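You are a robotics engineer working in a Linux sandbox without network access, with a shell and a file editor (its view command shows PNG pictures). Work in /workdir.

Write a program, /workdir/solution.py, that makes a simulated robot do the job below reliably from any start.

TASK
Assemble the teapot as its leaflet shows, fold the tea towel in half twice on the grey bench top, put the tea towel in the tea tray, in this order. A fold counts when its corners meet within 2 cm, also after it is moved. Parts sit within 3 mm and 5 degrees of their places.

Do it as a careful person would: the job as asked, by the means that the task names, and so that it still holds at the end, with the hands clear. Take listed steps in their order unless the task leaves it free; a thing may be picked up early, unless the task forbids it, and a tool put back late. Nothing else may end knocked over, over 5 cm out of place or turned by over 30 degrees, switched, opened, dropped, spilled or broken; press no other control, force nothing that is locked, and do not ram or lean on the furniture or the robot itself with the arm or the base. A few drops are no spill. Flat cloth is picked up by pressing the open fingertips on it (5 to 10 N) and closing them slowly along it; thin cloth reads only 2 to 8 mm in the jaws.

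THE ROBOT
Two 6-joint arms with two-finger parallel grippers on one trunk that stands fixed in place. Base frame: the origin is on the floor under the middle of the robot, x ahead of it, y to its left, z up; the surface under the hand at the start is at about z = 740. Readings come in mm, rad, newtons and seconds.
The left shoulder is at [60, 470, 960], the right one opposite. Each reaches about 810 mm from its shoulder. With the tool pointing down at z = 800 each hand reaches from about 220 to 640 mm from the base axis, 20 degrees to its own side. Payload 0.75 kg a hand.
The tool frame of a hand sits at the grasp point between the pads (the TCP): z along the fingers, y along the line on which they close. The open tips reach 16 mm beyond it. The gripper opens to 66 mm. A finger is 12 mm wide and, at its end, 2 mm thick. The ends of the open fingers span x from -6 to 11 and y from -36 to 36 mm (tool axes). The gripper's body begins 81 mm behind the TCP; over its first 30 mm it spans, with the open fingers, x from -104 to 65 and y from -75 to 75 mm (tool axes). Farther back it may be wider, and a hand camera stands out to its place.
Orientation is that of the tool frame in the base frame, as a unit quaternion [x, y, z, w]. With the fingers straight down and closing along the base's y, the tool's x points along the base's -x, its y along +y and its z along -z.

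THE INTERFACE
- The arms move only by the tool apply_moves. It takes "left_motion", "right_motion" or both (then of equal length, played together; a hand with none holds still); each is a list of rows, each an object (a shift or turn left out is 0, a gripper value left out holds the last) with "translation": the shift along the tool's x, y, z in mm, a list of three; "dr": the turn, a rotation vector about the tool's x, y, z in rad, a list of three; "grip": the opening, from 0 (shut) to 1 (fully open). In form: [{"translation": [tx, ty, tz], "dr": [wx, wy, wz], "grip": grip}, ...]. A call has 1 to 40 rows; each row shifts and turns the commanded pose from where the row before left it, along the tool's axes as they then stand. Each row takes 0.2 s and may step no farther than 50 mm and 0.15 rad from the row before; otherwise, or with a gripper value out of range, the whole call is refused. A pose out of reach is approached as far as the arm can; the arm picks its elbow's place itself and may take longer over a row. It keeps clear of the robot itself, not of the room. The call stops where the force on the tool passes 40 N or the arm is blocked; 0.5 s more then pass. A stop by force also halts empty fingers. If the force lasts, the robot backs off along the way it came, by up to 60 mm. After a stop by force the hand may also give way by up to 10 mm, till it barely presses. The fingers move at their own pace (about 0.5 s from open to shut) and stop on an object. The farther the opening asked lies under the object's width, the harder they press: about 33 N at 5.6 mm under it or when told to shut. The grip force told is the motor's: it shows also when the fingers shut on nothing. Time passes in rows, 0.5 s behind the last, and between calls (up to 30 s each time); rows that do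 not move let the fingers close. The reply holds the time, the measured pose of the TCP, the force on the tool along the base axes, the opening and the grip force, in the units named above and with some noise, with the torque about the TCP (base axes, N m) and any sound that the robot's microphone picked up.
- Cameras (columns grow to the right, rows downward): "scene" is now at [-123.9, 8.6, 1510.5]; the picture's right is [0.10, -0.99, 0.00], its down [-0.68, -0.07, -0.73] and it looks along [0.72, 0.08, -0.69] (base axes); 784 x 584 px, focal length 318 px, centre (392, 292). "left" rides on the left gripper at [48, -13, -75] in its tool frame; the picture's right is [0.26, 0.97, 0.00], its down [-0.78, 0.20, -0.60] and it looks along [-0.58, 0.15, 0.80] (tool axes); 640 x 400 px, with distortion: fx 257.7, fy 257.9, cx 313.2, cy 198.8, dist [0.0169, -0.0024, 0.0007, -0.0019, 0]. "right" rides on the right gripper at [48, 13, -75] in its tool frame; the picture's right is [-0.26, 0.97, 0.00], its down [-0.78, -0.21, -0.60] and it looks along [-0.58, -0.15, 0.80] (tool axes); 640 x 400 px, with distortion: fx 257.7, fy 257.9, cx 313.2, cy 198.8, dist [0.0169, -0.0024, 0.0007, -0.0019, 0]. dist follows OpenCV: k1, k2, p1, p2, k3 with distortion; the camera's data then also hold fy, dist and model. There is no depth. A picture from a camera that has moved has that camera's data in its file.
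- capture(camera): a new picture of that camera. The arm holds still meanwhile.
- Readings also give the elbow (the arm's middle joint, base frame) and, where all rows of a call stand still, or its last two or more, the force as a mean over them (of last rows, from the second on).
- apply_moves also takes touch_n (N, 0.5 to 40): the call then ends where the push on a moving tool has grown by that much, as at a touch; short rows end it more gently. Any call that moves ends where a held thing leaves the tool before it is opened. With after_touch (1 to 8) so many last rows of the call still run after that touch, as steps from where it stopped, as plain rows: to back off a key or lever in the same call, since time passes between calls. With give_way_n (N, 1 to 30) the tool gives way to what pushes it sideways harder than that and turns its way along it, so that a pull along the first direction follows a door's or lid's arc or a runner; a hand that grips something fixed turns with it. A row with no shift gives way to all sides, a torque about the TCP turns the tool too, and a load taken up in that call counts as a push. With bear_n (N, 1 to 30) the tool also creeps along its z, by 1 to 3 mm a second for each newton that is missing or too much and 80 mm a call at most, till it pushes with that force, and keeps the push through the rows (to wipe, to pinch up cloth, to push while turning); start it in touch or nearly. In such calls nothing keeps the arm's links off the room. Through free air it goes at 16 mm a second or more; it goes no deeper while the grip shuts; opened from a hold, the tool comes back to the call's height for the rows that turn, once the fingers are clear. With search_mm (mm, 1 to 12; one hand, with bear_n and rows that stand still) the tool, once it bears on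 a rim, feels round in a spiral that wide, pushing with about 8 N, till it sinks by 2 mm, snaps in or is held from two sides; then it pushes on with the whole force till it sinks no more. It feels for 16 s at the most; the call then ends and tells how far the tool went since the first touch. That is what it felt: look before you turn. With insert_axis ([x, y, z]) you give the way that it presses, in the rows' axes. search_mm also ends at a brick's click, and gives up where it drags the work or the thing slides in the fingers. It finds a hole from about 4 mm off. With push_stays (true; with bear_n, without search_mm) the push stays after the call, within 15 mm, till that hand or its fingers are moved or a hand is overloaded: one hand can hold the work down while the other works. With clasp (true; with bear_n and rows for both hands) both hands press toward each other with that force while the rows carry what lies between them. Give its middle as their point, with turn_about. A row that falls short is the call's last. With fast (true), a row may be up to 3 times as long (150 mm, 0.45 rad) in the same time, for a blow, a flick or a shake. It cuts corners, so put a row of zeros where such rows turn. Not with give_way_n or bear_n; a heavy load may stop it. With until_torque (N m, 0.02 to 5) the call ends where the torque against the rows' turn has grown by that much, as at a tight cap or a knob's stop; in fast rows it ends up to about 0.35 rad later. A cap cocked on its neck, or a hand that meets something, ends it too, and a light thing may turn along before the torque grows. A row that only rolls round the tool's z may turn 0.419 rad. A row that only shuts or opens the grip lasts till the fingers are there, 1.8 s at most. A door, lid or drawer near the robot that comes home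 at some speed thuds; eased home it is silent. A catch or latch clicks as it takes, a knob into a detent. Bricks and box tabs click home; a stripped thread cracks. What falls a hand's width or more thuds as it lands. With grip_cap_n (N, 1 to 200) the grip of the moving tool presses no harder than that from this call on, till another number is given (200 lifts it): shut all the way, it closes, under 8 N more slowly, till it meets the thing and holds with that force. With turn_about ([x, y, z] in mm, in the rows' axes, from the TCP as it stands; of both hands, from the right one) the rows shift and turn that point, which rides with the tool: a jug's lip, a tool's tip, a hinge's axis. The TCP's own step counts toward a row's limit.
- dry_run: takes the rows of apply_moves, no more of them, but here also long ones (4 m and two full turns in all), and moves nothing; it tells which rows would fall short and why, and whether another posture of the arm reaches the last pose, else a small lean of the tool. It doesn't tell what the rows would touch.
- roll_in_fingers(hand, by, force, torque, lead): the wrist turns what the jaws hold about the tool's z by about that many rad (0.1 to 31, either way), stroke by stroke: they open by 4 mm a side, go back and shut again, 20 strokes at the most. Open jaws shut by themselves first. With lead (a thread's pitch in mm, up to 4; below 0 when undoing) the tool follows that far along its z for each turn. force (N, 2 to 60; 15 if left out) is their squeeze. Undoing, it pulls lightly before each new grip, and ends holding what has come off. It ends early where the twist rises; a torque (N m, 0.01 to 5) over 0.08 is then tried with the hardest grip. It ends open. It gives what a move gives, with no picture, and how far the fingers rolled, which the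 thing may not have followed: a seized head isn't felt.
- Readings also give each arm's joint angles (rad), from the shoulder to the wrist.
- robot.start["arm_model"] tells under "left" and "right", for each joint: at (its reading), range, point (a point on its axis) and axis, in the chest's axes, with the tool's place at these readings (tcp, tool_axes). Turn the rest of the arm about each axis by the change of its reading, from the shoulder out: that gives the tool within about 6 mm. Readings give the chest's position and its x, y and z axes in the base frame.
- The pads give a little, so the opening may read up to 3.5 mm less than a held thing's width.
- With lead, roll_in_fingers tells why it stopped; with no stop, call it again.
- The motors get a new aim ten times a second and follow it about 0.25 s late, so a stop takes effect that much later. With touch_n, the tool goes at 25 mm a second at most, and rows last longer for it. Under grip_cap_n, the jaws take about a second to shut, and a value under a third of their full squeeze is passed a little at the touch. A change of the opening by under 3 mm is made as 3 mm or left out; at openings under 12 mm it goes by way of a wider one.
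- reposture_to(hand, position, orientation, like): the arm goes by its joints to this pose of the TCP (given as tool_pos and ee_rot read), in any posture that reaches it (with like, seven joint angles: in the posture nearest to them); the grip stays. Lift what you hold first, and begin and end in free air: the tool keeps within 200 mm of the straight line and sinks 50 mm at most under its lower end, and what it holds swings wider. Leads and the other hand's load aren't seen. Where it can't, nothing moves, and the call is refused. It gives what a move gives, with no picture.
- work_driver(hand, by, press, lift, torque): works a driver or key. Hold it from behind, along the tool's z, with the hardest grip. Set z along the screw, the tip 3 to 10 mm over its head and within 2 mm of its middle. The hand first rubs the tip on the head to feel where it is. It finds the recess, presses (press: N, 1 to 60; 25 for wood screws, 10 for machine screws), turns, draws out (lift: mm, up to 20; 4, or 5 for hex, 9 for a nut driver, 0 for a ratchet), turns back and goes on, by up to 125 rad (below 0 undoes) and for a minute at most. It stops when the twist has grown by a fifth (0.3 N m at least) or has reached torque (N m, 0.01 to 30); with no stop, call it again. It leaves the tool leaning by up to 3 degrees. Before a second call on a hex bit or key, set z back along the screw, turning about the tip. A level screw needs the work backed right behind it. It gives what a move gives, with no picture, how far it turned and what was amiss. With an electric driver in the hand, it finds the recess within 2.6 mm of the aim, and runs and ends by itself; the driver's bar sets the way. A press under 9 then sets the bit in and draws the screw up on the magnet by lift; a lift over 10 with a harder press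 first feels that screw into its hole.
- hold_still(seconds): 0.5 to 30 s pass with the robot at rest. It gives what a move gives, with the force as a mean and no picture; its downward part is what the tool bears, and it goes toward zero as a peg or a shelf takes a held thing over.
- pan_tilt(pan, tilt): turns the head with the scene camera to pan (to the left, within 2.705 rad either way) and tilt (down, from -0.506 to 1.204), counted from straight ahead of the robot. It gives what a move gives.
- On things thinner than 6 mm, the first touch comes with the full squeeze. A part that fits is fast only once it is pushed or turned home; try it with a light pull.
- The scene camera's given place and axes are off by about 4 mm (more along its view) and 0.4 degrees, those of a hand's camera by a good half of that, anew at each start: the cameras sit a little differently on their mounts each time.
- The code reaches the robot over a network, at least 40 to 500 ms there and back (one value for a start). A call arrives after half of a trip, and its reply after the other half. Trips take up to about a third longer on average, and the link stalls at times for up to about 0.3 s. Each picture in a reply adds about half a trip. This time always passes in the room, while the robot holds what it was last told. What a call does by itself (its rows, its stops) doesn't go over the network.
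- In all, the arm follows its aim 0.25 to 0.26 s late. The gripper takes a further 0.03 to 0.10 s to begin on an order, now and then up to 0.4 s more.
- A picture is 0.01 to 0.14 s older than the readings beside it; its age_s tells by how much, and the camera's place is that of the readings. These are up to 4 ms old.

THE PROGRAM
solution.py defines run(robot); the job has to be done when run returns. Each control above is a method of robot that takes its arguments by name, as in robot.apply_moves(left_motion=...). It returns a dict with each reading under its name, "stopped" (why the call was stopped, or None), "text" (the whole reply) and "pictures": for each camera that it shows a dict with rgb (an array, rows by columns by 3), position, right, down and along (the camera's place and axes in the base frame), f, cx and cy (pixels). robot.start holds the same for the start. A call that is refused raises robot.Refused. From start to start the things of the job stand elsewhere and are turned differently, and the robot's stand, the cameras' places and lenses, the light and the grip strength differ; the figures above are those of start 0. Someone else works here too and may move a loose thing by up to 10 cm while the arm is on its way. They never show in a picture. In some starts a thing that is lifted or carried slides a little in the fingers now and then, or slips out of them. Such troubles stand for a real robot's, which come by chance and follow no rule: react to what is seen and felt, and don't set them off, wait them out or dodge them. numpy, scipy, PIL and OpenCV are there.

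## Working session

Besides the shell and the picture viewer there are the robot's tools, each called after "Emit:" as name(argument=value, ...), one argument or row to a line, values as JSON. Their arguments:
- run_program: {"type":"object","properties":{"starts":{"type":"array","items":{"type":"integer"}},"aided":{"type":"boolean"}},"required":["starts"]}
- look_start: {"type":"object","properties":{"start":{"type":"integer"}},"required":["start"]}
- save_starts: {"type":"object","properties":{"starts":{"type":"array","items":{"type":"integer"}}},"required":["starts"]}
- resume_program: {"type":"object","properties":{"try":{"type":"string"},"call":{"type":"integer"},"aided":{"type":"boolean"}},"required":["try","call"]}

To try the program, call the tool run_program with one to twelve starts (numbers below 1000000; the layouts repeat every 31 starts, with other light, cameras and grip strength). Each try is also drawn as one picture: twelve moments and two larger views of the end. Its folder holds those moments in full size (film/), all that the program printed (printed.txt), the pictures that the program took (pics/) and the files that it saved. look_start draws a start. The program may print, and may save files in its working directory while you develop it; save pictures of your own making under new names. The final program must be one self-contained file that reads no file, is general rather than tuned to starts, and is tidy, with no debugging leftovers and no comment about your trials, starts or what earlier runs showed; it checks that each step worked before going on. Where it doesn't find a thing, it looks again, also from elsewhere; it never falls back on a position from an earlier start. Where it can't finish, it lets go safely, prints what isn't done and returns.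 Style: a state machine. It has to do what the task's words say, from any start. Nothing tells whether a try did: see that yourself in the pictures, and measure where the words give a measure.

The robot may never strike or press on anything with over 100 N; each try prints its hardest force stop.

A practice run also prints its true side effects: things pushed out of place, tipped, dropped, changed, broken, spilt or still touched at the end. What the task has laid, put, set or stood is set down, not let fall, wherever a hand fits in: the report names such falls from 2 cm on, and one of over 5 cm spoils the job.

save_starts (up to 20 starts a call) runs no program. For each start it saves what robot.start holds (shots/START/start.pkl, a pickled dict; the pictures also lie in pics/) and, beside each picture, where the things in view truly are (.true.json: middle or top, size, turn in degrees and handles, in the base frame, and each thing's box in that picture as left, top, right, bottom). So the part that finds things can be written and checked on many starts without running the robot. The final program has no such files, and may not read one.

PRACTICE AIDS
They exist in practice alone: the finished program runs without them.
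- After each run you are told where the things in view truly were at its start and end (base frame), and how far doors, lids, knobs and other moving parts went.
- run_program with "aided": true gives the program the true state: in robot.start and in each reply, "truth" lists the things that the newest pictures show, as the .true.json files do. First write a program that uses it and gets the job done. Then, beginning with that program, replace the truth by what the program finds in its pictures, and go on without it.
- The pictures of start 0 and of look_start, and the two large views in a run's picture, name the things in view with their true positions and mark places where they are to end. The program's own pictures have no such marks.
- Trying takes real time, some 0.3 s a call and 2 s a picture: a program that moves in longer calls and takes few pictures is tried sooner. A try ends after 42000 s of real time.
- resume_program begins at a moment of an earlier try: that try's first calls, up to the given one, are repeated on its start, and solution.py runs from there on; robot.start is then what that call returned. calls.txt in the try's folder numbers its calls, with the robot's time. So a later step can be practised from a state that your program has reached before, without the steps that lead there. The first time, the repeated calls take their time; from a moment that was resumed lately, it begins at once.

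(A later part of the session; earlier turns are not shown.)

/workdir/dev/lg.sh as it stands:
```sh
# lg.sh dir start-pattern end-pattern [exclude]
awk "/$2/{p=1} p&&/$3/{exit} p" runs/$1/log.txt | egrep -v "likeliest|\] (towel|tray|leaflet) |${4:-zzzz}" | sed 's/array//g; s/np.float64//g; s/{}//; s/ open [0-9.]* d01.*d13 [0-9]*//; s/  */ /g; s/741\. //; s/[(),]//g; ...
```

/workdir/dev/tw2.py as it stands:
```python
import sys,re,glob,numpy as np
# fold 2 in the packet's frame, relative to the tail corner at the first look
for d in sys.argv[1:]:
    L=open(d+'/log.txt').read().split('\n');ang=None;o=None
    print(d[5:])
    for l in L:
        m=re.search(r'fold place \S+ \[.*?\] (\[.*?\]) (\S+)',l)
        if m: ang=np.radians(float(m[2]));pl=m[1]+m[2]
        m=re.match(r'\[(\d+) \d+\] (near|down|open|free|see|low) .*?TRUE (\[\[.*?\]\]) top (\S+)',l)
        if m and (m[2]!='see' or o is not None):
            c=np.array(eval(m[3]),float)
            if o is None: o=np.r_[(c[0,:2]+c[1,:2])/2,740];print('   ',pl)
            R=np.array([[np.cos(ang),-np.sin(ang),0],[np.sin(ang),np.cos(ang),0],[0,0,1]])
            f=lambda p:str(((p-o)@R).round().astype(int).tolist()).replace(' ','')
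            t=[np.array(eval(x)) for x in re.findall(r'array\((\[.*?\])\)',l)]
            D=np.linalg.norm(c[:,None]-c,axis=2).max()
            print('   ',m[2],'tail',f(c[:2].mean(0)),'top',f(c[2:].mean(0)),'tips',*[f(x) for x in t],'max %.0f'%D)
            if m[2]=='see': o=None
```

Emit:
run_program(
  starts=[106,107,112,114],
  aided=true,
)

```text
start 106: the program ran to its end; ended at 1183 s after 567 calls; force stops 0; side effects: none; picture: runs/061_start106/film.png
truly, at the start (base frame, mm): teapot warmer base middle [535.0, 355.0, 746.0], turned -75.0 degrees; candle dish middle [581.0, -249.0, 746.0], turned -135.0 degrees; tealight middle [619.0, -162.0, 748.0], turned -42.0 degrees; warmer ring middle [643.0, 562.0, 762.0], turned -27.0 degrees; enamel teapot middle [351.0, 380.0, 786.0], turned -74.0 degrees; tea strainer middle [453.0, 603.0, 773.0], turned 159.0 degrees; teapot lid middle [585.0, -343.0, 756.0], turned 22.0 degrees; tea towel middle [399.0, 53.0, 741.0], its own corners [[265.0, -161.0, 741.0], [545.0, -144.0, 741.0], [527.0, 258.0, 741.0], [246.0, 241.0, 743.0]], 100% lying open; grey bench top top [600.0, 50.0, 740.0], turned -90.0 degrees; tray top [391.0, -301.0, 746.0], turned -93.0 degrees; tea tray middle [391.0, -301.0, 749.0], turned -93.0 degrees
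truly, at the end (base frame, mm): teapot warmer base middle [535.0, 355.0, 746.0], turned -75.0 degrees; warmer ring middle [534.0, 354.0, 768.0], turned -69.0 degrees; enamel teapot middle [534.0, 355.0, 831.0], turned 180.0 degrees; tea strainer middle [534.0, 355.0, 855.0], turned -136.0 degrees; teapot lid middle [534.0, 354.0, 897.0], turned 134.0 degrees; tea towel middle [391.0, -303.0, 750.0], its own corners [[295.0, -231.0, 748.0], [300.0, -229.0, 747.0], [303.0, -234.0, 753.0], [298.0, -230.0, 750.0]], 26% lying open; grey bench top top [600.0, 50.0, 740.0], turned -90.0 degrees; tray top [391.0, -301.0, 746.0], turned -93.0 degrees
pick_part: the candle dish is not in the fingers
seat_part: TIPPED for the test
seat_part: stopped in row 9 (left hand): the held thing left the tool; the commanded pose is now the measured one
All done.

start 107: the program ran to its end; ended at 1183 s after 516 calls; force stops 0; side effects: none; picture: runs/061_start107/film.png
truly, at the start (base frame, mm): teapot warmer base middle [594.0, 262.0, 746.0], turned -177.0 degrees; candle dish middle [656.0, -136.0, 746.0], turned 19.0 degrees; tealight middle [759.0, -390.0, 748.0], turned 161.0 degrees; warmer ring middle [571.0, 498.0, 762.0], turned -63.0 degrees; enamel teapot middle [326.0, 302.0, 786.0], turned -80.0 degrees; tea strainer middle [425.0, 519.0, 773.0], turned -10.0 degrees; teapot lid middle [640.0, -254.0, 756.0], turned -170.0 degrees; tea towel middle [435.0, -49.0, 741.0], its own corners [[286.0, -254.0, 742.0], [568.0, -256.0, 741.0], [577.0, 147.0, 741.0], [295.0, 149.0, 744.0]], 100% lying open; grey bench top top [600.0, -50.0, 740.0], turned -90.0 degrees; tray top [421.0, -378.0, 746.0], turned -91.0 degrees
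truly, at the end (base frame, mm): teapot warmer base middle [593.0, 262.0, 746.0], turned -177.0 degrees; warmer ring middle [592.0, 262.0, 768.0], turned -88.0 degrees; enamel teapot middle [591.0, 262.0, 831.0], turned 179.0 degrees; tea strainer middle [590.0, 262.0, 855.0], turned 59.0 degrees; teapot lid middle [591.0, 263.0, 897.0], turned -94.0 degrees; tea towel middle [431.0, -379.0, 751.0], its own corners [[343.0, -302.0, 749.0], [348.0, -303.0, 747.0], [347.0, -296.0, 751.0], [348.0, -295.0, 749.0]], 27% lying open; grey bench top top [600.0, -50.0, 740.0], turned -90.0 degrees; tray top [421.0, -378.0, 746.0], turned -91.0 degrees
seat_part: TIPPED for the test
All done.

start 112: the program ran to its end; ended at 1102 s after 498 calls; force stops 0; side effects: none; picture: runs/061_start112/film.png
truly, at the start (base frame, mm): teapot warmer base middle [499.0, 242.0, 746.0], turned -80.0 degrees; candle dish middle [614.0, -101.0, 746.0], turned -106.0 degrees; tealight middle [628.0, -295.0, 748.0], turned -111.0 degrees; warmer ring middle [637.0, 284.0, 762.0], turned 87.0 degrees; enamel teapot middle [319.0, 336.0, 786.0], turned -93.0 degrees; tea strainer middle [518.0, 369.0, 773.0], turned 123.0 degrees; teapot lid middle [753.0, -448.0, 756.0], turned 83.0 degrees; tea towel middle [435.0, -49.0, 741.0], its own corners [[286.0, -254.0, 742.0], [568.0, -256.0, 741.0], [577.0, 147.0, 741.0], [295.0, 149.0, 744.0]], 100% lying open; grey bench top top [600.0, -50.0, 740.0], turned -90.0 degrees; tray top [410.0, -398.0, 746.0], turned -109.0 degrees
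truly, at the end (base frame, mm): teapot warmer base middle [499.0, 242.0, 746.0], turned -80.0 degrees; warmer ring middle [500.0, 242.0, 768.0], turned 36.0 degrees; enamel teapot middle [499.0, 242.0, 831.0], turned -178.0 degrees; tea strainer middle [499.0, 243.0, 855.0], turned -106.0 degrees; teapot lid middle [499.0, 243.0, 897.0], turned 173.0 degrees; tea towel middle [409.0, -401.0, 750.0], its own corners [[362.0, -296.0, 748.0], [368.0, -297.0, 747.0], [352.0, -302.0, 753.0], [342.0, -296.0, 747.0]], 29% lying open; grey bench top top [600.0, -50.0, 740.0], turned -90.0 degrees; tray top [410.0, -398.0, 746.0], turned -109.0 degrees; tea tray middle [410.0, -398.0, 749.0], turned -109.0 degrees
seat_part: TIPPED for the test
All done.

start 114: the program ran to its end; ended at 696 s after 312 calls; force stops 0; side effects: none; picture: runs/061_start114/film.png
truly, at the start (base frame, mm): teapot warmer base middle [476.0, 445.0, 746.0], turned -99.0 degrees; candle dish middle [668.0, -205.0, 746.0], turned 22.0 degrees; tealight middle [607.0, 69.0, 748.0], turned 16.0 degrees; warmer ring middle [620.0, 483.0, 762.0], turned -83.0 degrees; enamel teapot middle [326.0, 463.0, 786.0], turned -91.0 degrees; tea strainer middle [552.0, 617.0, 773.0], turned -90.0 degrees; teapot lid middle [630.0, -96.0, 756.0], turned 90.0 degrees; tea towel middle [398.0, 168.0, 741.0], its own corners [[251.0, -37.0, 741.0], [532.0, -38.0, 741.0], [538.0, 364.0, 741.0], [257.0, 365.0, 744.0]], 100% lying open; grey bench top top [600.0, 150.0, 740.0], turned -90.0 degrees; tray top [391.0, -238.0, 746.0], turned -76.0 degrees; tea tray middle [391.0, -238.0, 749.0], turned -76.0 degrees
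truly, at the end (base frame, mm): teapot warmer base middle [475.0, 445.0, 746.0], turned -99.0 degrees; warmer ring middle [475.0, 445.0, 768.0], turned -82.0 degrees; enamel teapot middle [475.0, 445.0, 831.0], turned 179.0 degrees; tea strainer middle [389.0, 156.0, 767.0], turned -25.0 degrees; teapot lid middle [630.0, -96.0, 756.0], turned 90.0 degrees; tea towel middle [399.0, 166.0, 741.0], its own corners [[257.0, -39.0, 742.0], [534.0, -39.0, 741.0], [538.0, 364.0, 741.0], [257.0, 362.0, 743.0]], 100% lying open; grey bench top top [600.0, 150.0, 740.0], turned -90.0 degrees; tray top [391.0, -238.0, 746.0], turned -76.0 degrees; teapot leaflet middle [835.0, 333.0, 873.0], turned -81.0 degrees
seat_part: TIPPED for the test
go_to_part: the strainer is not where it was
go_to_part: the strainer is not where it was
pick_part: the strainer is not in the fingers
go_to_part: no hand can stand the strainer up
Not done: assemble the teapot; fold the tea towel; fold it again; put it in the tea tray
```

```bash
cd /workdir && cat dev/tw.py; python dev/tw.py 061; python dev/tw2.py 061; python dev/tw3.py 061; sh dev/lg.sh 061_start114 TIPPED zzzz
```

```text
import sys,re,glob,numpy as np
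# towel gaps by stage, in the frame of the packet (along, across) relative to corner 1
for d in sys.argv[1:]:
    L=open(d+'/log.txt').read().split('\n');out=[];ang=None
    for l in L:
        m=re.search(r'fold place \S+ \[.*?\] \[.*?\] (\S+)',l)
        if m: ang=np.radians(float(m[1]))
        m=re.match(r'\[(\d+) \d+\] (\w+) .*?TRUE (\[\[.*?\]\]) top (\S+)',l)
        if m:
            c=np.array(eval(m[3]),float);D=np.linalg.norm(c[:,None]-c,axis=2)
            if D.max()<70:
                s=f'{m[2]}:{D.max():.0f}'
                if m[2] in('down','free'):
                    R=np.array([[np.cos(ang),-np.sin(ang)],[np.sin(ang),np.cos(ang)]]);s+=str(((c[[0,2,3],:2]-c[1,:2])@R).round().astype(int).tolist()).replace(' ','')
                out.append(s)
            elif D[0,1]<60 and m[2] in('see','scooped','top'): out.append(f'{m[2]}:{D[0,1]:.0f}/{D[2,3]:.0f}')
        if ' home ' in l and ang is not None: h=[round(float(x)) for x in re.findall(r'\((\S+?)\)',l)];out.append(str(h) if max(h)>10 else '')
        if 'FAILED' in l and ang is not None: out.append('FAIL')
    print(d[5:],*out)
253 FAILED TIPPED for the test
253 STATE look_for_parts
255 hold strainer 65.90 0.00 [560 596 759] 0.20 [-0.1 -0.3 0. ] TRUE [389 156 767] z [731 804] tilt 85 yaw -25.0
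263 around lid 0.67 [629 -93.9 740 ] 0.00 3.52 TRUE [630 -96.0 756] z [740 772] tilt 0 yaw 90.0
263 around teapot 0.70 [471 442 785 ] 0.00 18.48 TRUE [475 445 831] z [785 877] tilt 0 yaw 179
263 around strainer 0.28 [573 -87.3 740 ] 0.00 22.93 TRUE [389 156 767] z [731 804] tilt 85 yaw -25.0
263 stray 0.81 [397 152 740 ]
263 fallen 0.32 [381 123 765] 85.30 75.01 TRUE [389 156 767] z [731 804] tilt 85 yaw -25.0
263 STATE go_to_part
263 plan strainer left [320 25.2 ] [-105 45 30 -40]
267 seen strainer 0.39 [404 185 765] 85.31 -114 TRUE [389 156 767] z [731 804] tilt 85 yaw -25.0
267 FAILED the strainer is not where it was
267 STATE look_for_parts
270 around lid 0.71 [629 -93.4 740 ] 0.00 -5.26 TRUE [630 -96.0 756] z [740 772] tilt 0 yaw 90.0
270 around teapot 0.67 [470 442 785 ] 0.00 24.38 TRUE [475 445 831] z [785 877] tilt 0 yaw 179
270 around strainer 0.33 [573 -84.1 740 ] 0.00 -49.20 TRUE [389 156 767] z [731 804] tilt 85 yaw -25.0
270 stray 0.81 [400 155 740]
270 fallen 0.29 [375 125 765] 85.29 75.00 TRUE [389 156 767] z [731 804] tilt 85 yaw -25.0
270 STATE go_to_part
270 plan strainer left [320 25.9 ] [-105 45 30 -40]
274 seen strainer 0.32 [406 189 765] 85.31 -114 TRUE [389 156 767] z [731 804] tilt 85 yaw -25.0
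274 FAILED the strainer is not where it was
274 STATE look_for_parts
277 around lid 0.67 [629 -94.1 740 ] 0.00 -1.34 TRUE [630 -96.0 756] z [740 772] tilt 0 yaw 90.0
277 around teapot 0.70 [471 442 785 ] 0.00 31.74 TRUE [475 445 831] z [785 877] tilt 0 yaw 179
277 around strainer 0.32 [573 -89. 740 ] 0.00 37.84 TRUE [389 156 767] z [731 804] tilt 85 yaw -25.0
277 stray 0.80 [397 152 740 ]
277 fallen 0.34 [372 124 765] 85.30 60.01 TRUE [389 156 767] z [731 804] tilt 85 yaw -25.0
277 STATE go_to_part
277 plan strainer left [320 23.7 ] [-120 45 30 -40]
281 seen strainer 0.44 [404 183 765] 85.35 -114 TRUE [389 156 767] z [731 804] tilt 85 yaw -25.0
281 STATE go_to_part
281 plan strainer left [320 23.7 ] [66 45 30 -40]
283 TEXT ['left hand out of reach approached as far as the arm can: row 13 row 13: joint 6 at its end 1 is at the shoulder; short by 4.0 mm and 0.035 rad']
283 off {'left': [48.  84.5 17.6]}
284 seen strainer 0.32 [406 181 765] 85.31 -114 TRUE [389 156 767] z [731 804] tilt 85 yaw -25.0
284 STATE pick_part
286 TEXT ['left hand out of reach approached as far as the arm can: row 2 row 2: joint 6 at its end 1 is at the shoulder; short by 3.0 mm and 0.07 rad']
286 off {'left': [23.  38.7 51.8]}
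288 off {'left': [ 67.8 104 43.5]}
289 TEXT ['left hand out of reach approached as far as the arm can: row 11 row 11: joint 4 6 at its end 1 is at the shoulder; short by 3.0 mm and 0.017 rad']
290 off {'left': [ 71.4 146  30.6]}
291 TEXT ['left hand out of reach approached as far as the arm can: row 2 row 2: joint 4 6 at its end 1 is at the shoulder; short by 3.0 mm and 0.017 rad']
292 off {'left': [ 64.2 177 29.7]}
293 TEXT ['left hand out of reach approached as far as the arm can: row 2 row 2: joint 4 6 at its end 1 is at the shoulder; short by 3.0 mm and 0.017 rad']
294 TEXT ['left hand out of reach approached as far as the arm can: row 3 row 3: joint 4 6 at its end 1 is at the shoulder; short by 3.0 mm and 0.017 rad']
294 off {'left': [ 64.6 179 29.8]}
295 TEXT ['left hand out of reach approached as far as the arm can: row 2 row 2: joint 4 6 at its end 1 is at the shoulder; short by 3.0 mm and 0.017 rad']
296 TEXT ['left hand out of reach approached as far as the arm can: row 1 row 1: joint 4 6 at its end 1 is at the shoulder; short by 3.0 mm and 0.017 rad']
296 off {'left': [ 65.  180 30.7]}
297 TEXT ['left hand out of reach approached as far as the arm can: row 2 row 2: joint 4 6 at its end 1 is at the shoulder; short by 3.0 mm and 0.017 rad']
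298 TEXT ['left hand out of reach approached as far as the arm can: row 1 row 1: joint 4 6 at its end 1 is at the shoulder; short by 3.0 mm and 0.017 rad']
298 off {'left': [ 65.3 181 44.8]}
299 TEXT ['left hand out of reach approached as far as the arm can: row 2 row 2: joint 4 6 at its end 1 is at the shoulder; short by 4.0 mm and 0.017 rad']
300 TEXT ['left hand out of reach approached as far as the arm can: row 1 row 1: joint 4 6 at its end 1 is at the shoulder; short by 3.0 mm and 0.017 rad']
300 off {'left': [ 66.1 182  45.8]}
301 TEXT ['left hand out of reach approached as far as the arm can: row 2 row 2: joint 4 6 at its end 1 is at the shoulder; short by 4.0 mm and 0.017 rad']
302 TEXT ['left hand out of reach approached as far as the arm can: row 2 row 2: joint 4 6 at its end 1 is at the shoulder; short by 4.0 mm and 0.017 rad']
302 off {'left': [ 65.3 183 45.6]}
303 TEXT ['left hand out of reach approached as far as the arm can: row 2 row 2: joint 4 6 at its end 1 is at the shoulder; short by 4.0 mm and 0.017 rad']
304 TEXT ['left hand out of reach approached as far as the arm can: row 1 row 1: joint 4 6 at its end 1 is at the shoulder; short by 3.0 mm and 0.017 rad']
304 off {'left': [ 65.5 184  46. ]}
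305 TEXT ['left hand out of reach approached as far as the arm can: row 2 row 2: joint 4 6 at its end 1 is at the shoulder; short by 3.0 mm and 0.017 rad']
306 TEXT ['left hand out of reach approached as far as the arm can: row 1 row 1: joint 4 6 at its end 1 is at the shoulder; short by 4.0 mm and 0.017 rad']
306 off {'left': [ 66.8 184 46.9]}
308 FAILED the strainer is not in the fingers
308 STATE look_for_parts
309 TEXT ['left hand out of reach approached as far as the arm can: row 5 row 5: joint 4 6 at its end 1 is at the shoulder; short by 3.0 mm and 0.07 rad']
311 around lid 0.69 [629 -93.4 740 ] 0.00 -8.20 TRUE [630 -96.0 756] z [740 772] tilt 0 yaw 90.0
311 around teapot 0.60 [470 442 785 ] 0.00 24.58 TRUE [475 445 831] z [785 877] tilt 0 yaw 179
311 around strainer 0.32 [573 -83.8 740 ] 0.00 -58.75 TRUE [389 156 767] z [731 804] tilt 85 yaw -25.0
311 stray 1.00 [817 757 740 ]
311 fallen 0.21 [780 736 764] 85.30 -0.00 TRUE [389 156 767] z [731 804] tilt 85 yaw -25.0
311 STATE go_to_part
311 FAILED no hand can stand the strainer up
311 STATE give_up
312 TEXT ['left hand out of reach approached as far as the arm can: row 4 row 4: joint 4 6 at its end 1 is at the shoulder; short by 6.0 mm and 0.105 rad']Traceback (most recent call last):
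  File "/workdir/dev/tw.py", line 4, in <module>
    L=open(d+'/log.txt').read().split('\n');out=[];ang=None
      ~~~~^^^^^^^^^^^^^^
FileNotFoundError: [Errno 2] No such file or directory: '061/log.txt'
Traceback (most recent call last):
  File "/workdir/dev/tw2.py", line 4, in <module>
    L=open(d+'/log.txt').read().split('\n');ang=None;o=None
      ~~~~^^^^^^^^^^^^^^
FileNotFoundError: [Errno 2] No such file or directory: '061/log.txt'
Traceback (most recent call last):
  File "/workdir/dev/tw3.py", line 5, in <module>
    L=open(d+'/log.txt').read().split('\n');on=False;out=[];last=None;ang=None
      ~~~~^^^^^^^^^^^^^^
FileNotFoundError: [Errno 2] No such file or directory: '061/log.txt'
```

```bash
cd /workdir && cat src/80_cloth.py src/82_handwork.py src/85_folding.py
```

```text
# ---------------------------------------------------------------- seeing the towel

FLAT, STRIP, PACKET = (402.0, 282.0), (402.0, 134.0), (196.0, 136.0)


class Cloth(namedtuple("Cloth", "middle angle size ridge", defaults=[0.0])):
    """The towel as a rectangle, and how much of its length is rucked up in a ridge.

    Seen along its angle, the first crease is its left side and the second its near end.
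    """

    @property
    def along(self):
        return direction(self.angle)

    @property
    def across(self):
        return direction(self.angle + np.pi / 2)

    def point(self, along, across, height=0.0):
        return self.middle + along * self.along + across * self.across + height * UP

    def corner(self, along, across):
        return self.point(along * self.size[0] / 2, across * self.size[1] / 2)

    def shifted(self, by):
        return self._replace(middle=self.middle + at_height(by, 0))

    def is_near(self, other, distance, angle):
        return (length(self.middle - other.middle) < distance and abs(wrap(self.angle - other.angle)) < angle
                and self.ridge < 6)

    def clearance(self, points):
        """The distance to the nearest of the points; below zero where one lies under the cloth."""
        beyond = abs((points - self.middle) @ rot_z(self.angle))[:, :2] - np.array(self.size) / 2
        return (length(np.maximum(beyond, 0)) + np.minimum(beyond.max(1), 0)).min()


def redness(view, points):
    """How much the towel's red shows at a grid of points, from -1 to 1, and 0 where they are hidden."""
    shade = view.colour_at(points) @ [0, 1, -1]
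    return (np.clip(shade / 0.25 - 1, -1, 1) * view.shows(points)).astype(np.float32)


def towel_outline(view, height):
    """Points round the largest patch of the towel's colour, taken to lie at this height."""
    grid = np.mgrid[200:900:2, -680:680:2, height:height + 0.5][..., 0].transpose(1, 2, 0)
    red = cv2.morphologyEx((redness(view, grid) > 0.2).astype(np.uint8), cv2.MORPH_OPEN, np.ones((3, 3)))
    outlines = cv2.findContours(cv2.morphologyEx(red, cv2.MORPH_CLOSE, np.ones((27, 27))), cv2.RETR_EXTERNAL,
                                cv2.CHAIN_APPROX_NONE)[0]
    if not outlines:
        raise StepFailed("the tea towel is not to be seen")
    columns, rows = max(outlines, key=cv2.contourArea)[:, 0].T
    return grid[rows, columns]


def find_towel(view, bench, angle):
    """The towel in the shape that its outline has, facing the nearer way to this angle."""
    floor = TRAY_FLOOR if inset(bench.tray, towel_outline(view, BENCH + 4).mean(0)) > 25 else BENCH
    points = towel_outline(view, floor + 4)[:, :2].astype(np.float32)
    middle, sides, turn = cv2.minAreaRect(points)
    turn = (turn + 90 * (sides[0] < sides[1])) * DEG
    filled = cv2.contourArea(points) / (np.prod(sides) + 1)
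    dbg("SEE", np.array(middle), turn / DEG, np.array(sides), filled)  #DBG
    for size in (FLAT, STRIP, PACKET):
        cloth = Cloth(at_height(middle, floor + CLOTH), angle + wrap(turn - angle, np.pi), size)
        excess = np.sort(sides)[::-1] - size
        if size == FLAT and points[:, 0].min() < SIGHT_LINE[0, 0]:
            hidden = np.clip(6 - excess[1], 0, 60)
            cloth, excess = cloth.shifted(-hidden / 2 * cloth.across), excess + [0, hidden]
        if size == STRIP:
            cloth = cloth._replace(ridge=np.clip(3 - excess[0], 0, 60))
        if filled > 0.7 and excess.min() + cloth.ridge > -25 and excess.max() < 60:
            return cloth
    raise StepFailed("the tea towel does not lie smooth")


def find_corner(view, cloth, along, across, reach=30, height=1.0, least=0.55):
    """The cloth moved so that this corner of it lies where the picture shows it."""
    deep, wide, margin = 20, 45, 12
    wedge = np.pad(np.ones((deep, wide), np.float32), (margin, 0), constant_values=-1)
    steps = np.mgrid[-reach - margin:reach + deep, -reach - margin:reach + wide].transpose(1, 2, 0) + 0.5
    inward = np.array([-along * cloth.along, -across * cloth.across])
    red = redness(view, cloth.corner(along, across) + height * UP + steps @ inward)
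    _, merit, _, spot = cv2.minMaxLoc(cv2.matchTemplate(red, wedge, cv2.TM_CCORR) / wedge.size)
    best = cloth.shifted((np.array(spot[::-1]) - reach) @ inward)
    dbg_corner(merit, best, cloth, along, across)  #DBG
    if merit < least:
        raise StepFailed("a corner of the tea towel is not where it was")
    return best
# ---------------------------------------------------------------- handling the towel

TWO_LAYERS = 2.0    # Jaws shut on two layers of the towel read more than this.


def holds_cloth(arm):
    return 0.8 < arm.opening < 16


def pressing(point, axes):
    """The pose with the fingertips' lower corners at a point."""
    return tips_at(point + 6 * abs(axes[2, 0]) * UP, axes)


def leeway(arm, poses, opening, obstacles):
    """The least room round the hand in these poses; below zero if one is out of reach."""
    if not all(map(arm.reaches, poses)):
        return -100.0
    return min(room(arm, pose, opening, obstacles) for pose in poses)


def first_ample(options, measure, ample):
    """The first option that measures this much, or else the best of them."""
    best = -np.inf, None
    for option in options:
        value = measure(option)
        if value > best[0]:
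            best = value, option
        if value >= ample:
            break
    return best


def glide(cloth, goal, footprints):
    """The places that the cloth passes on its way to the goal, bowed so as to keep clear of things."""
    shift, turn = goal.middle - cloth.middle, wrap(goal.angle - cloth.angle)
    shares = np.linspace(0, 1, int(max(length(shift) / 25, abs(turn) / 0.15)) + 2)

    def way(bow):
        return [Cloth(cloth.middle + shift * t + bow * 4 * t * (1 - t), cloth.angle + turn * t, cloth.size)
                for t in shares]

    return way(max(np.mgrid[-100:101:20, -100:101:20, 0:1].reshape(3, -1).T, key=lambda bow: sum(
        min(place.clearance(footprints), 20) for place in way(bow)) - length(bow) / 10))


class Handwork:
    """Pressing, sliding and pinching cloth."""

    GAP, SPREAD = 48, 56    # the jaws' opening before a pinch, and while sliding

    def __init__(self, worker):
        self.worker, self.bench = worker, worker.bench

    def easiest(self, arm, choices):
        """The first of these sets of poses that leaves the elbow well bent and the hand free, or else the best."""
        obstacles = self.bench.obstacles()
        return first_ample(choices, lambda poses: min(
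            min(arm.inverse(pose)[2] / DEG - 38, room(arm, pose, self.GAP, obstacles) - 16) for pose in poses), 0)[1]

    def look_at(self, arm, pose, points):
        """A picture from near this pose, taken where the fingers do not hide the points."""
        view, obstacles = self.worker.hand_view(arm), self.bench.obstacles()
        points = np.concatenate([point + SQUARE * [size, size, 0] for point in points for size in (10, 30)])
        ahead = unit(at_height(-pose[1][:, 0], 0))

        def shown(pose):
            share = view.shows(view.tool[0] + (points - pose[0]) @ pose[1] @ view.tool[1].T).mean()
            return share + min(leeway(arm, [pose], arm.opening, obstacles) / 15 - 1, 0)

        poses = ((pose[0] + far * ahead + high * UP, pose[1]) for high in (0, 40) for far in (0, 25, 50, 75, -25))
        self.worker.travel(arm, first_ample(poses, shown, 1)[1])
        return self.worker.hand_view(arm)

    def press(self, poses):
        self.worker.together({arm: raised(pose, 15) for arm, pose in poses.items()}, step=12)
        self.worker.together({arm: raised(pose, 1.5) for arm, pose in poses.items()}, step=3)
        self.worker.press(list(poses), 7)
        dbg("pressed", [(a.pose[0] - p[0], a.force) for a, p in poses.items()])  #DBG

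    def shut(self, arms, steps, drift=0.0):
        """Close the jaws slowly on the cloth. drift: how much of their travel the hand follows sideways."""
        gap = max(arm.opening for arm in arms)
        try:
            self.worker.stroke({arm: drift * gap * arm.pose[1][:, 1] for arm in arms}, np.linspace(gap, 0, steps + 1)[1:])
        except StepFailed:
            pass    # Cloth that buckles between the closing jaws stops the call as a lost thing would.
        self.worker.grip(arms, 0, grip_cap_n=200)
        dbg("shut", [a.opening for a in arms], dbg_true("towel"))  #DBG

    @staticmethod
    def check_hold(arms):
        if not all(map(holds_cloth, arms)):
            raise StepFailed("the tea towel is not in the fingers")

    def pinch(self, poses, drift=0.0):
        self.press(poses)
        self.shut(list(poses), int(max(arm.opening for arm in poses) / 3.2), drift)
        self.check_hold(poses)

    def let_go(self):
        """Lower any cloth that the hands hold, open them and lift them clear."""
        worker = self.worker
        holders = list(filter(holds_cloth, worker.arms))
        if holders:
            worker.together({arm: raised(arm.pose, min(BENCH + 25 - tips_of(arm.pose)[2], 0)) for arm in holders}, step=12)
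        worker.grip(worker.arms, 20, 32, 44)
        worker.together({arm: (arm.pose[0] + [0, 20 * arm.sign, 60], arm.pose[1]) for arm in worker.arms}, step=12)

    def strokes_of(self, arm, places, spots):
        """The ways in which a hand can press on a spot of the cloth and go along with it, longest first."""
        obstacles, halfway = self.bench.obstacles(), places[len(places) // 2]

        def poses(spot, turn):
            lean = 0
            for place in places:
                heading = bearing(halfway.point(*spot) - arm.shoulder) + turn * DEG + place.angle - halfway.angle
                for lean in range(lean, 46, 5):
                    pose = pressing(place.point(*spot), tool_axes(heading, lean * DEG))
                    if arm.reaches(raised(pose, 50)) and leeway(arm, [pose], self.SPREAD, obstacles) > 15:
                        yield pose
                        break
                else:
                    return

        turns = sorted(range(-105, 106, 15), key=abs)
        return sorted((list(poses(spot, turn)) for spot in spots for turn in turns), key=len, reverse=True)

    def strokes(self, cloth, goal):
        """Each hand's poses for sliding the cloth. One hand pulls it; the strip takes both, which keep it taut."""
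        left, right = self.worker.arms
        places = glide(cloth, goal, self.bench.footprints())

        def apart(pair):
            return room(left, pair[0], self.SPREAD, hand_points(pair[1], self.SPREAD)) > 15

        if cloth.size == STRIP:
            spreads = np.linspace(0, 3 + cloth.ridge / 2, len(places))
            near, far = ([place.shifted(sign * spread * place.along) for place, spread in zip(places, spreads)]
                         for sign in (-1, 1))
            pairs = product(self.strokes_of(left, near, [(-150, 0), (-120, 0)])[:20],
                            self.strokes_of(right, far, [(110, 0), (110, -32), (85, -32), (60, -32)])[:12])
            both = first_ample((list(takewhile(apart, zip(*pair))) for pair in pairs), len, len(places))[1]
            strokes = dict(zip((left, right), zip(*both)))
        else:
            lead = np.sign((goal.middle - cloth.middle) @ cloth.along)
            spots = [(spot * lead, 0) for spot in ((130, 90, 50) if cloth.size == FLAT else (0, 30, -30))]
            options = [(arm, self.strokes_of(arm, places, spots)[0]) for arm in (right, left)]
            strokes = dict([max(options, key=lambda option: len(option[1]))])
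        dbg("slide", [(a.side, len(p)) for a, p in strokes.items()], len(places), goal.middle, goal.angle / DEG, min([p.clearance(self.bench.footprints()) for p in places[1:]]))  #DBG
        if not strokes or min(map(len, strokes.values())) < 2:
            raise StepFailed("no hand can slide the tea towel")
        return strokes, places[min(map(len, strokes.values())) - 1]

    def slide(self, cloth, goal):
        """Push the cloth toward the goal under the fingertips, as far as one stroke goes; returns where that is."""
        worker = self.worker
        strokes, reached = self.strokes(cloth, goal)
        worker.grip(list(strokes), self.SPREAD)
        for arm, poses in strokes.items():
            worker.travel(arm, raised(poses[0], 45))
        self.press({arm: poses[0] for arm, poses in strokes.items()})
        worker.together(*in_step({arm: [raised(pose, arm.pose[0][2] - poses[0][0][2] - 2) for pose in poses[1:]]
                                  for arm, poses in strokes.items()}), step=10)
        dbg("slid", [(a.force, a.pose[0] - p[-1][0]) for a, p in strokes.items()])  #DBG
        worker.together({arm: raised(arm.pose, 50) for arm in strokes}, step=12)
        return reached
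# ---------------------------------------------------------------- folding the towel

class FirstFold(Handwork):
    """Both hands pinch the middles of the short edges, lift the towel so that it hangs doubled, and lay it down."""

    LIFT = 168

    def free_place(self, cloth):
        """Where the open towel should lie: where it is, unless it touches the tray or the teapot."""
        footprints = self.bench.footprints()[len(SIGHT_LINE):]
        if cloth.clearance(footprints) > 3:
            return cloth
        return max((cloth.shifted(by) for by in product(range(-20, 41, 10), range(-50, 51, 5))),
                   key=lambda place: min(place.clearance(footprints), 22) - length(place.middle - cloth.middle) / 10)

    def grasp(self, arm, cloth):
        """The hand's pose at its end of the towel, leaning or farther in where things stand close."""
        obstacles = self.bench.obstacles()
        poses = (pressing(cloth.point(-arm.sign * (FLAT[0] / 2 - inside), 0),
                          tool_axes(cloth.angle + np.pi * (arm.sign < 0), lean * DEG))
                 for inside in (15, 22, 30) for lean in ((-15, -25, -5, 5, 15) if arm.sign > 0 else (0, -10, 10, -20, 20)))
        gap, pose = first_ample(poses, lambda pose: leeway(arm, [pose, raised(pose, 70), raised(pose, self.LIFT)],
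                                                           self.GAP, obstacles), 14)
        if gap < 4:
            raise StepFailed(f"the {arm.side} hand has no room at the tea towel's edge")
        return pose

    def laying(self, cloth, grasps, strip):
        """Each hand's poses for laying down the strip: in the air, trailing its edges, at the crease and beyond it."""
        turn, back = rot_z(strip.angle - cloth.angle), np.clip(strip.middle[0] - 250, 100, 130)
        way = (-back, self.LIFT), (-back, 138), (-35, 110), (54, 8), (108, 6)
        return {arm: [(strip.point(0, ahead, height) + turn @ (point - cloth.middle), turn @ axes) for ahead, height in way]
                for arm, (point, axes) in grasps.items()}

    def place(self, cloth, grasps):
        obstacles, footprints = self.bench.obstacles(), self.bench.footprints()
        strips = [Cloth(at_height((x, cloth.middle[1] + y), BENCH + CLOTH), angle * DEG, STRIP)
                  for x in range(330, 431, 20) for y in range(-120, 121, 10) for angle in range(-90, -54, 7)]
        strips.sort(key=lambda strip: abs(strip.middle[1]) / 50 + abs(strip.middle[0] - 390) / 20 - strip.angle * 20
                    - min(strip.clearance(footprints), 35))
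        gap, strip = first_ample(strips[:200], lambda strip: min(
            leeway(arm, poses, 26, obstacles) for arm, poses in self.laying(cloth, grasps, strip).items()), 16)
        dbg("strip place", gap, strip.middle, strip.angle / DEG, strip.clearance(footprints))  #DBG
        if gap < 4:
            raise StepFailed("there is no room to lay down the tea towel")
        return strip

    def run(self, cloth):
        worker, arms = self.worker, self.worker.arms
        worker.grip(arms, self.GAP, grip_cap_n=200)
        middles = []
        for arm in arms:
            view = self.look_at(arm, raised(self.grasp(arm, cloth), 120), [cloth.corner(-arm.sign, side) for side in (1, -1)])
            middles.append(np.mean([find_corner(view, cloth, -arm.sign, side).corner(-arm.sign, side)
                                    for side in (1, -1)], axis=0))
        cloth = Cloth(np.mean(middles, axis=0), bearing(middles[1] - middles[0]), FLAT)
        grasps = {arm: self.grasp(arm, cloth) for arm in arms}
        strip = self.place(cloth, grasps)
        above, *landing, beyond = in_step(self.laying(cloth, grasps, strip))
        worker.together({arm: raised(grasps[arm], 60) for arm in arms}, step=20)
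        self.pinch(grasps)
        dbg_snap(worker, "left right", "pinched")  #DBG
        worker.together({arm: raised(grasps[arm], self.LIFT) for arm in arms}, step=12)
        dbg_snap(worker, "left right", "hanging")  #DBG
        self.check_hold(arms)
        worker.together(above, step=15)
        worker.together(*landing, step=12)
        dbg_snap(worker, "left right", "laid")  #DBG
        worker.stroke({arm: 10 * strip.across for arm in arms}, [10, 18, 26])
        worker.together(beyond, {arm: raised(beyond[arm], 50) for arm in arms}, step=8)
        return strip


class SecondFold(Handwork):
    """The left hand lifts the near end of the crease, the right one takes both layers under it by their faces,
    and together they draw the strip closer and lay this end on the far one."""

    GAP, BITE, OVERHANG, SPAN = 44, 30, 36, 80

    def lifting(self, strip):
        """The left hand's poses: across the crease, with the end lifted like a tent, and let down again."""
        spot = strip.corner(-1, 1) + 17 * strip.along - 4 * strip.across + UP
        choices = ([pressing(spot, tool_axes(strip.angle, max(lean + 15, 10) * DEG)),
                    tips_at(spot - 38 * strip.across + 72 * UP, tool_axes(strip.angle, lean * DEG, slant * DEG)),
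                    tips_at(spot - 10 * strip.across + 33 * UP, tool_axes(strip.angle, lean * DEG, (slant - 10) * DEG))]
                   for lean, slant in ((-15, 30), (-10, 31), (-5, 33), (0, 36), (5, 40)))
        return self.easiest(self.worker.left, choices)

    def scooping(self, strip):
        """The right hand's poses as its lower finger comes up to the lifted end and slides under it."""
        def poses(lean):
            axes = tool_axes(strip.angle + np.pi / 2, lean * DEG, 40 * DEG)
            spot = strip.corner(-1, -1) - self.GAP / 2 * axes[:, 1]
            return [tips_at(spot + rot_z(strip.angle) @ point, axes)
                    for point in ((-36, 36, 45), (-33, 36, 13), (-27, 36, 3.5), (13, 34, 3))]

        return self.easiest(self.worker.right, map(poses, (20, 25, 30)))

    def holding(self, packet, behind, height, slant):
        """Both hands' poses with the held corners so far behind and above those that they are to meet."""
        left, right = self.worker.arms
        spot = packet.corner(1, -1) - (self.BITE + behind) * packet.along + self.OVERHANG * packet.across + height * UP
        lefts = ([tips_at(spot + self.SPAN * packet.across + 8 * UP, tool_axes(packet.angle, lean * DEG, tilt * DEG))]
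                 for tilt in (48, 41) for lean in range(-5, 31, 5))
        rights = ([tips_at(spot, tool_axes(packet.angle + np.pi / 2, lean * DEG, slant * DEG))] for lean in (20, 25, 30, 35))
        return {left: self.easiest(left, lefts)[0], right: self.easiest(right, rights)[0]}

    def places(self):
        """Where the strip should lie to be taken, and where the folded packet will lie."""
        left, right = self.worker.arms
        obstacles, footprints = self.bench.obstacles(), self.bench.footprints()
        pairs = []
        for angle, x, y, near in product(range(-55, 11, 5), (370, 390, 410), range(-100, 121, 10), (350, 330)):
            packet = Cloth(at_height((x, y), BENCH + CLOTH), angle * DEG, PACKET)
            strip = packet._replace(size=STRIP)
            strip = strip.shifted(strip.along * (near - strip.corner(-1, -1)[0]) / strip.along[0])
            free = min(strip.clearance(footprints), packet.clearance(footprints), 30)
            if free > 5:
                pairs.append((abs(angle + 33) / 5 + abs(y) / 20 + abs(x - 400) / 20 - near / 5 - free, strip, packet))
        pairs.sort(key=lambda pair: pair[0])

        def measure(pair):
            _, strip, packet = pair
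            ends = [self.holding(packet, 220, 210, -15), self.holding(packet, -35, 30, -35)]
            lefts = self.lifting(strip.shifted((0, -12))) + [end[left] for end in ends]
            rights = self.scooping(strip.shifted((0, 15))) + [end[right] for end in ends]
            return min(leeway(left, lefts, self.GAP, obstacles), leeway(right, rights, self.GAP, obstacles))

        gap, (_, strip, packet) = first_ample(pairs[:1500], measure, 15)
        dbg("fold place", gap, strip.middle, packet.middle, strip.angle / DEG, (strip.middle - packet.middle) @ strip.across, strip.clearance(footprints), packet.clearance(footprints))  #DBG
        if gap < 4:
            raise StepFailed("there is no room for the second fold")
        return strip, packet

    def take(self, strip):
        worker, (left, right) = self.worker, self.worker.arms
        if min(arm.inverse(pose)[2] for arm, poses in ((left, self.lifting(strip)), (right, self.scooping(strip)))
               for pose in poses) < 20 * DEG:
            raise StepFailed("the end of the tea towel is out of reach")
        worker.grip(worker.arms, self.GAP, grip_cap_n=200)
        view = self.look_at(left, raised(self.lifting(strip)[0], 70), [strip.corner(-1, 1)])
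        strip = find_corner(view, strip, -1, 1, height=7)
        grasp, tent, lowered = self.lifting(strip)
        worker.move(left, raised(grasp, 35), step=15)
        self.pinch({left: grasp})
        worker.move(left, raised(grasp, 8), tent, step=8)
        for aside in (0, 6, 11):
            worker.settle(left, raised(tent, aside / 2), tolerance=3, step=8)
            self.check_hold([left])
            way = self.scooping(strip.shifted(aside * strip.across))
            worker.travel(right, way[0])
            dbg_snap(worker, "right", "tent")  #DBG
            worker.move(right, *way[1:], step=5)
            dbg_snap(worker, "right", "under")  #DBG
            worker.move(left, lowered, step=8)
            self.shut([right], 8, drift=0.5)
            dbg_snap(worker, "left right", "scooped")  #DBG
            if right.opening > TWO_LAYERS:
                return
            worker.stroke({right: -self.GAP / 2 * right.pose[1][:, 1]}, [15, 30, self.GAP])
            worker.move(right, way[1], way[0], step=8)
        raise StepFailed("the right hand does not get both layers")

    def aim_at_far_end(self, packet):
        """The packet in line with the far corner, as the right hand's camera shows it on the way over.

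        The nearer that corner has been drawn, the more cloth is in the jaws, and the sooner they have to stop.
        """
        origin = packet.corner(1, -1) - 254 * packet.along
        for behind, height, aside in ((155, 172, 0), (110, 135, 15), (110, 135, 35)):
            guess = packet.shifted(-aside * packet.across)
            self.worker.together(self.holding(guess, behind, height, -2), step=10)
            dbg_snap(self.worker, "right", "near")  #DBG
            with suppress(StepFailed):
                view = self.worker.hand_view(self.worker.right)
                corner = find_corner(view, guess, 1, -1, 45, least=0.7).corner(1, -1)
                packet = packet._replace(angle=bearing(corner - origin))
                more = np.clip(length(corner - origin) - 254, -8, 8)
                dbg("more", more)  #DBG
                return packet.shifted(corner - packet.corner(1, -1) + more * packet.along)
        return packet

    def lay(self, packet):
        worker, (left, right) = self.worker, self.worker.arms
        worker.together({arm: raised(arm.pose, 25) for arm in worker.arms}, self.holding(packet, 220, 210, -15), step=13)
        dbg_snap(worker, "scene left right", "top")  #DBG
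        self.check_hold(worker.arms)
        packet = self.aim_at_far_end(packet)
        way = (98, 130, -5), (54, 94, -10), (21, 57, -22), (7, 30, -35)
        worker.together(*(self.holding(packet, *point) for point in way), step=9)
        dbg_snap(worker, "left right", "down")  #DBG
        worker.stroke({left: 10 * left.pose[1][:, 1] + 6 * UP}, [7, 13, 19, 25])
        worker.shift(left, -40 * left.pose[1][:, 2], step=6)
        dbg_snap(worker, "left right", "low")  #DBG
        worker.grip([right], 8)
        worker.move(right, self.holding(packet, -8, 23, -35)[right], step=4, opening=25)
        dbg_snap(worker, "right", "open")  #DBG
        worker.move(right, self.holding(packet, -35, 23, -33)[right], step=6)
        dbg_snap(worker, "right", "free")  #DBG
        worker.together({arm: (arm.pose[0] + [-25, 45 * arm.sign, 40], arm.pose[1]) for arm in worker.arms})
        return packet


class Tow(Handwork):
    """The right hand pinches the packet's closed corner, where all its layers join, and draws it over the tray's rim."""

    DIAGONAL = np.arctan2(PACKET[1], -PACKET[0])

    @property
    def berth(self):
        """The packet as it lies in the tray, with the closed corner at the far right."""
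        tray = self.bench.tray
        return Cloth(at_height(tray.mean(0), TRAY_FLOOR + CLOTH), bearing(tray[0] - tray[1]), PACKET)

    def is_home(self, packet):
        dbg("home", [inset(self.bench.tray, packet.corner(*corner)) for corner in SQUARE[:, :2]])  #DBG
        return min(inset(self.bench.tray, packet.corner(*corner)) for corner in SQUARE[:, :2]) > 10

    def holding(self, point, heading):
        """The hand's pose with its jaws at a point and closing along the heading."""
        arm, obstacles = self.worker.right, self.bench.obstacles()
        poses = (pressing(point, tool_axes(heading + np.pi / 2, lean * DEG, -5 * DEG)) for lean in (0, 10, -10, 20, 30))
        return first_ample(poses, lambda pose: leeway(arm, [raised(pose, 45)], self.GAP, obstacles), 20)

    def place(self):
        """Where the packet should lie beside the tray, with the closed corner pointing at it."""
        berth, footprints = self.berth, self.bench.footprints()
        packet = Cloth(at_height(berth.middle, BENCH + CLOTH), berth.angle + 80 * DEG - self.DIAGONAL, PACKET)
        places = (packet.shifted(berth.point(along, -aside) - packet.corner(-1, 1))
                  for aside in (140, 160, 190) for along in range(50, -80, -10))
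        return first_ample(places, lambda place: place.clearance(footprints), 15)[1]

    def run(self, packet):
        worker, arm, berth = self.worker, self.worker.right, self.berth
        heading = packet.angle + self.DIAGONAL
        worker.grip([arm], self.GAP, grip_cap_n=200)
        gap, above = self.holding(packet.corner(-1, 1) + 70 * UP, heading)
        if gap < 4:
            raise StepFailed("the right hand cannot take the folded tea towel")
        packet = find_corner(self.look_at(arm, above, [packet.corner(-1, 1)]), packet, -1, 1, height=8)
        spot = packet.corner(-1, 1) - (self.GAP / 2 - 5) * direction(heading) + UP
        grasp = self.holding(spot, heading)[1]
        worker.move(arm, raised(grasp, 40), step=15)
        self.pinch({arm: grasp}, drift=0.5)
        dbg_snap(worker, "right", "pinched")  #DBG
        worker.shift(arm, 34 * UP, step=10)
        dbg_snap(worker, "right", "lifted")  #DBG
        near = np.clip(berth.middle[0] - 320, 0, 80)
        way = [(near, -30, 30, 80), (near, 45, 30, 95), (near / 2 - 25, 78, 28, 125), (-50, 74, 22, 140), (-73, 64, 8, 150)]
        poses = [self.holding(berth.point(*point), berth.angle + turn * DEG)[1] for *point, turn in way]
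        worker.move(arm, *poses[:2], step=10)
        dbg_snap(worker, "scene right", "towing")  #DBG
        self.check_hold([arm])
        worker.move(arm, *poses[2:], step=10)
        dbg_snap(worker, "right", "towed")  #DBG
        worker.stroke({arm: -10 * arm.pose[1][:, 1]}, arm.opening + np.array([7, 14, 21]))
        worker.shift(arm, 60 * UP, step=8)
        dbg_snap(worker, "right", "loose")  #DBG
        return berth
```

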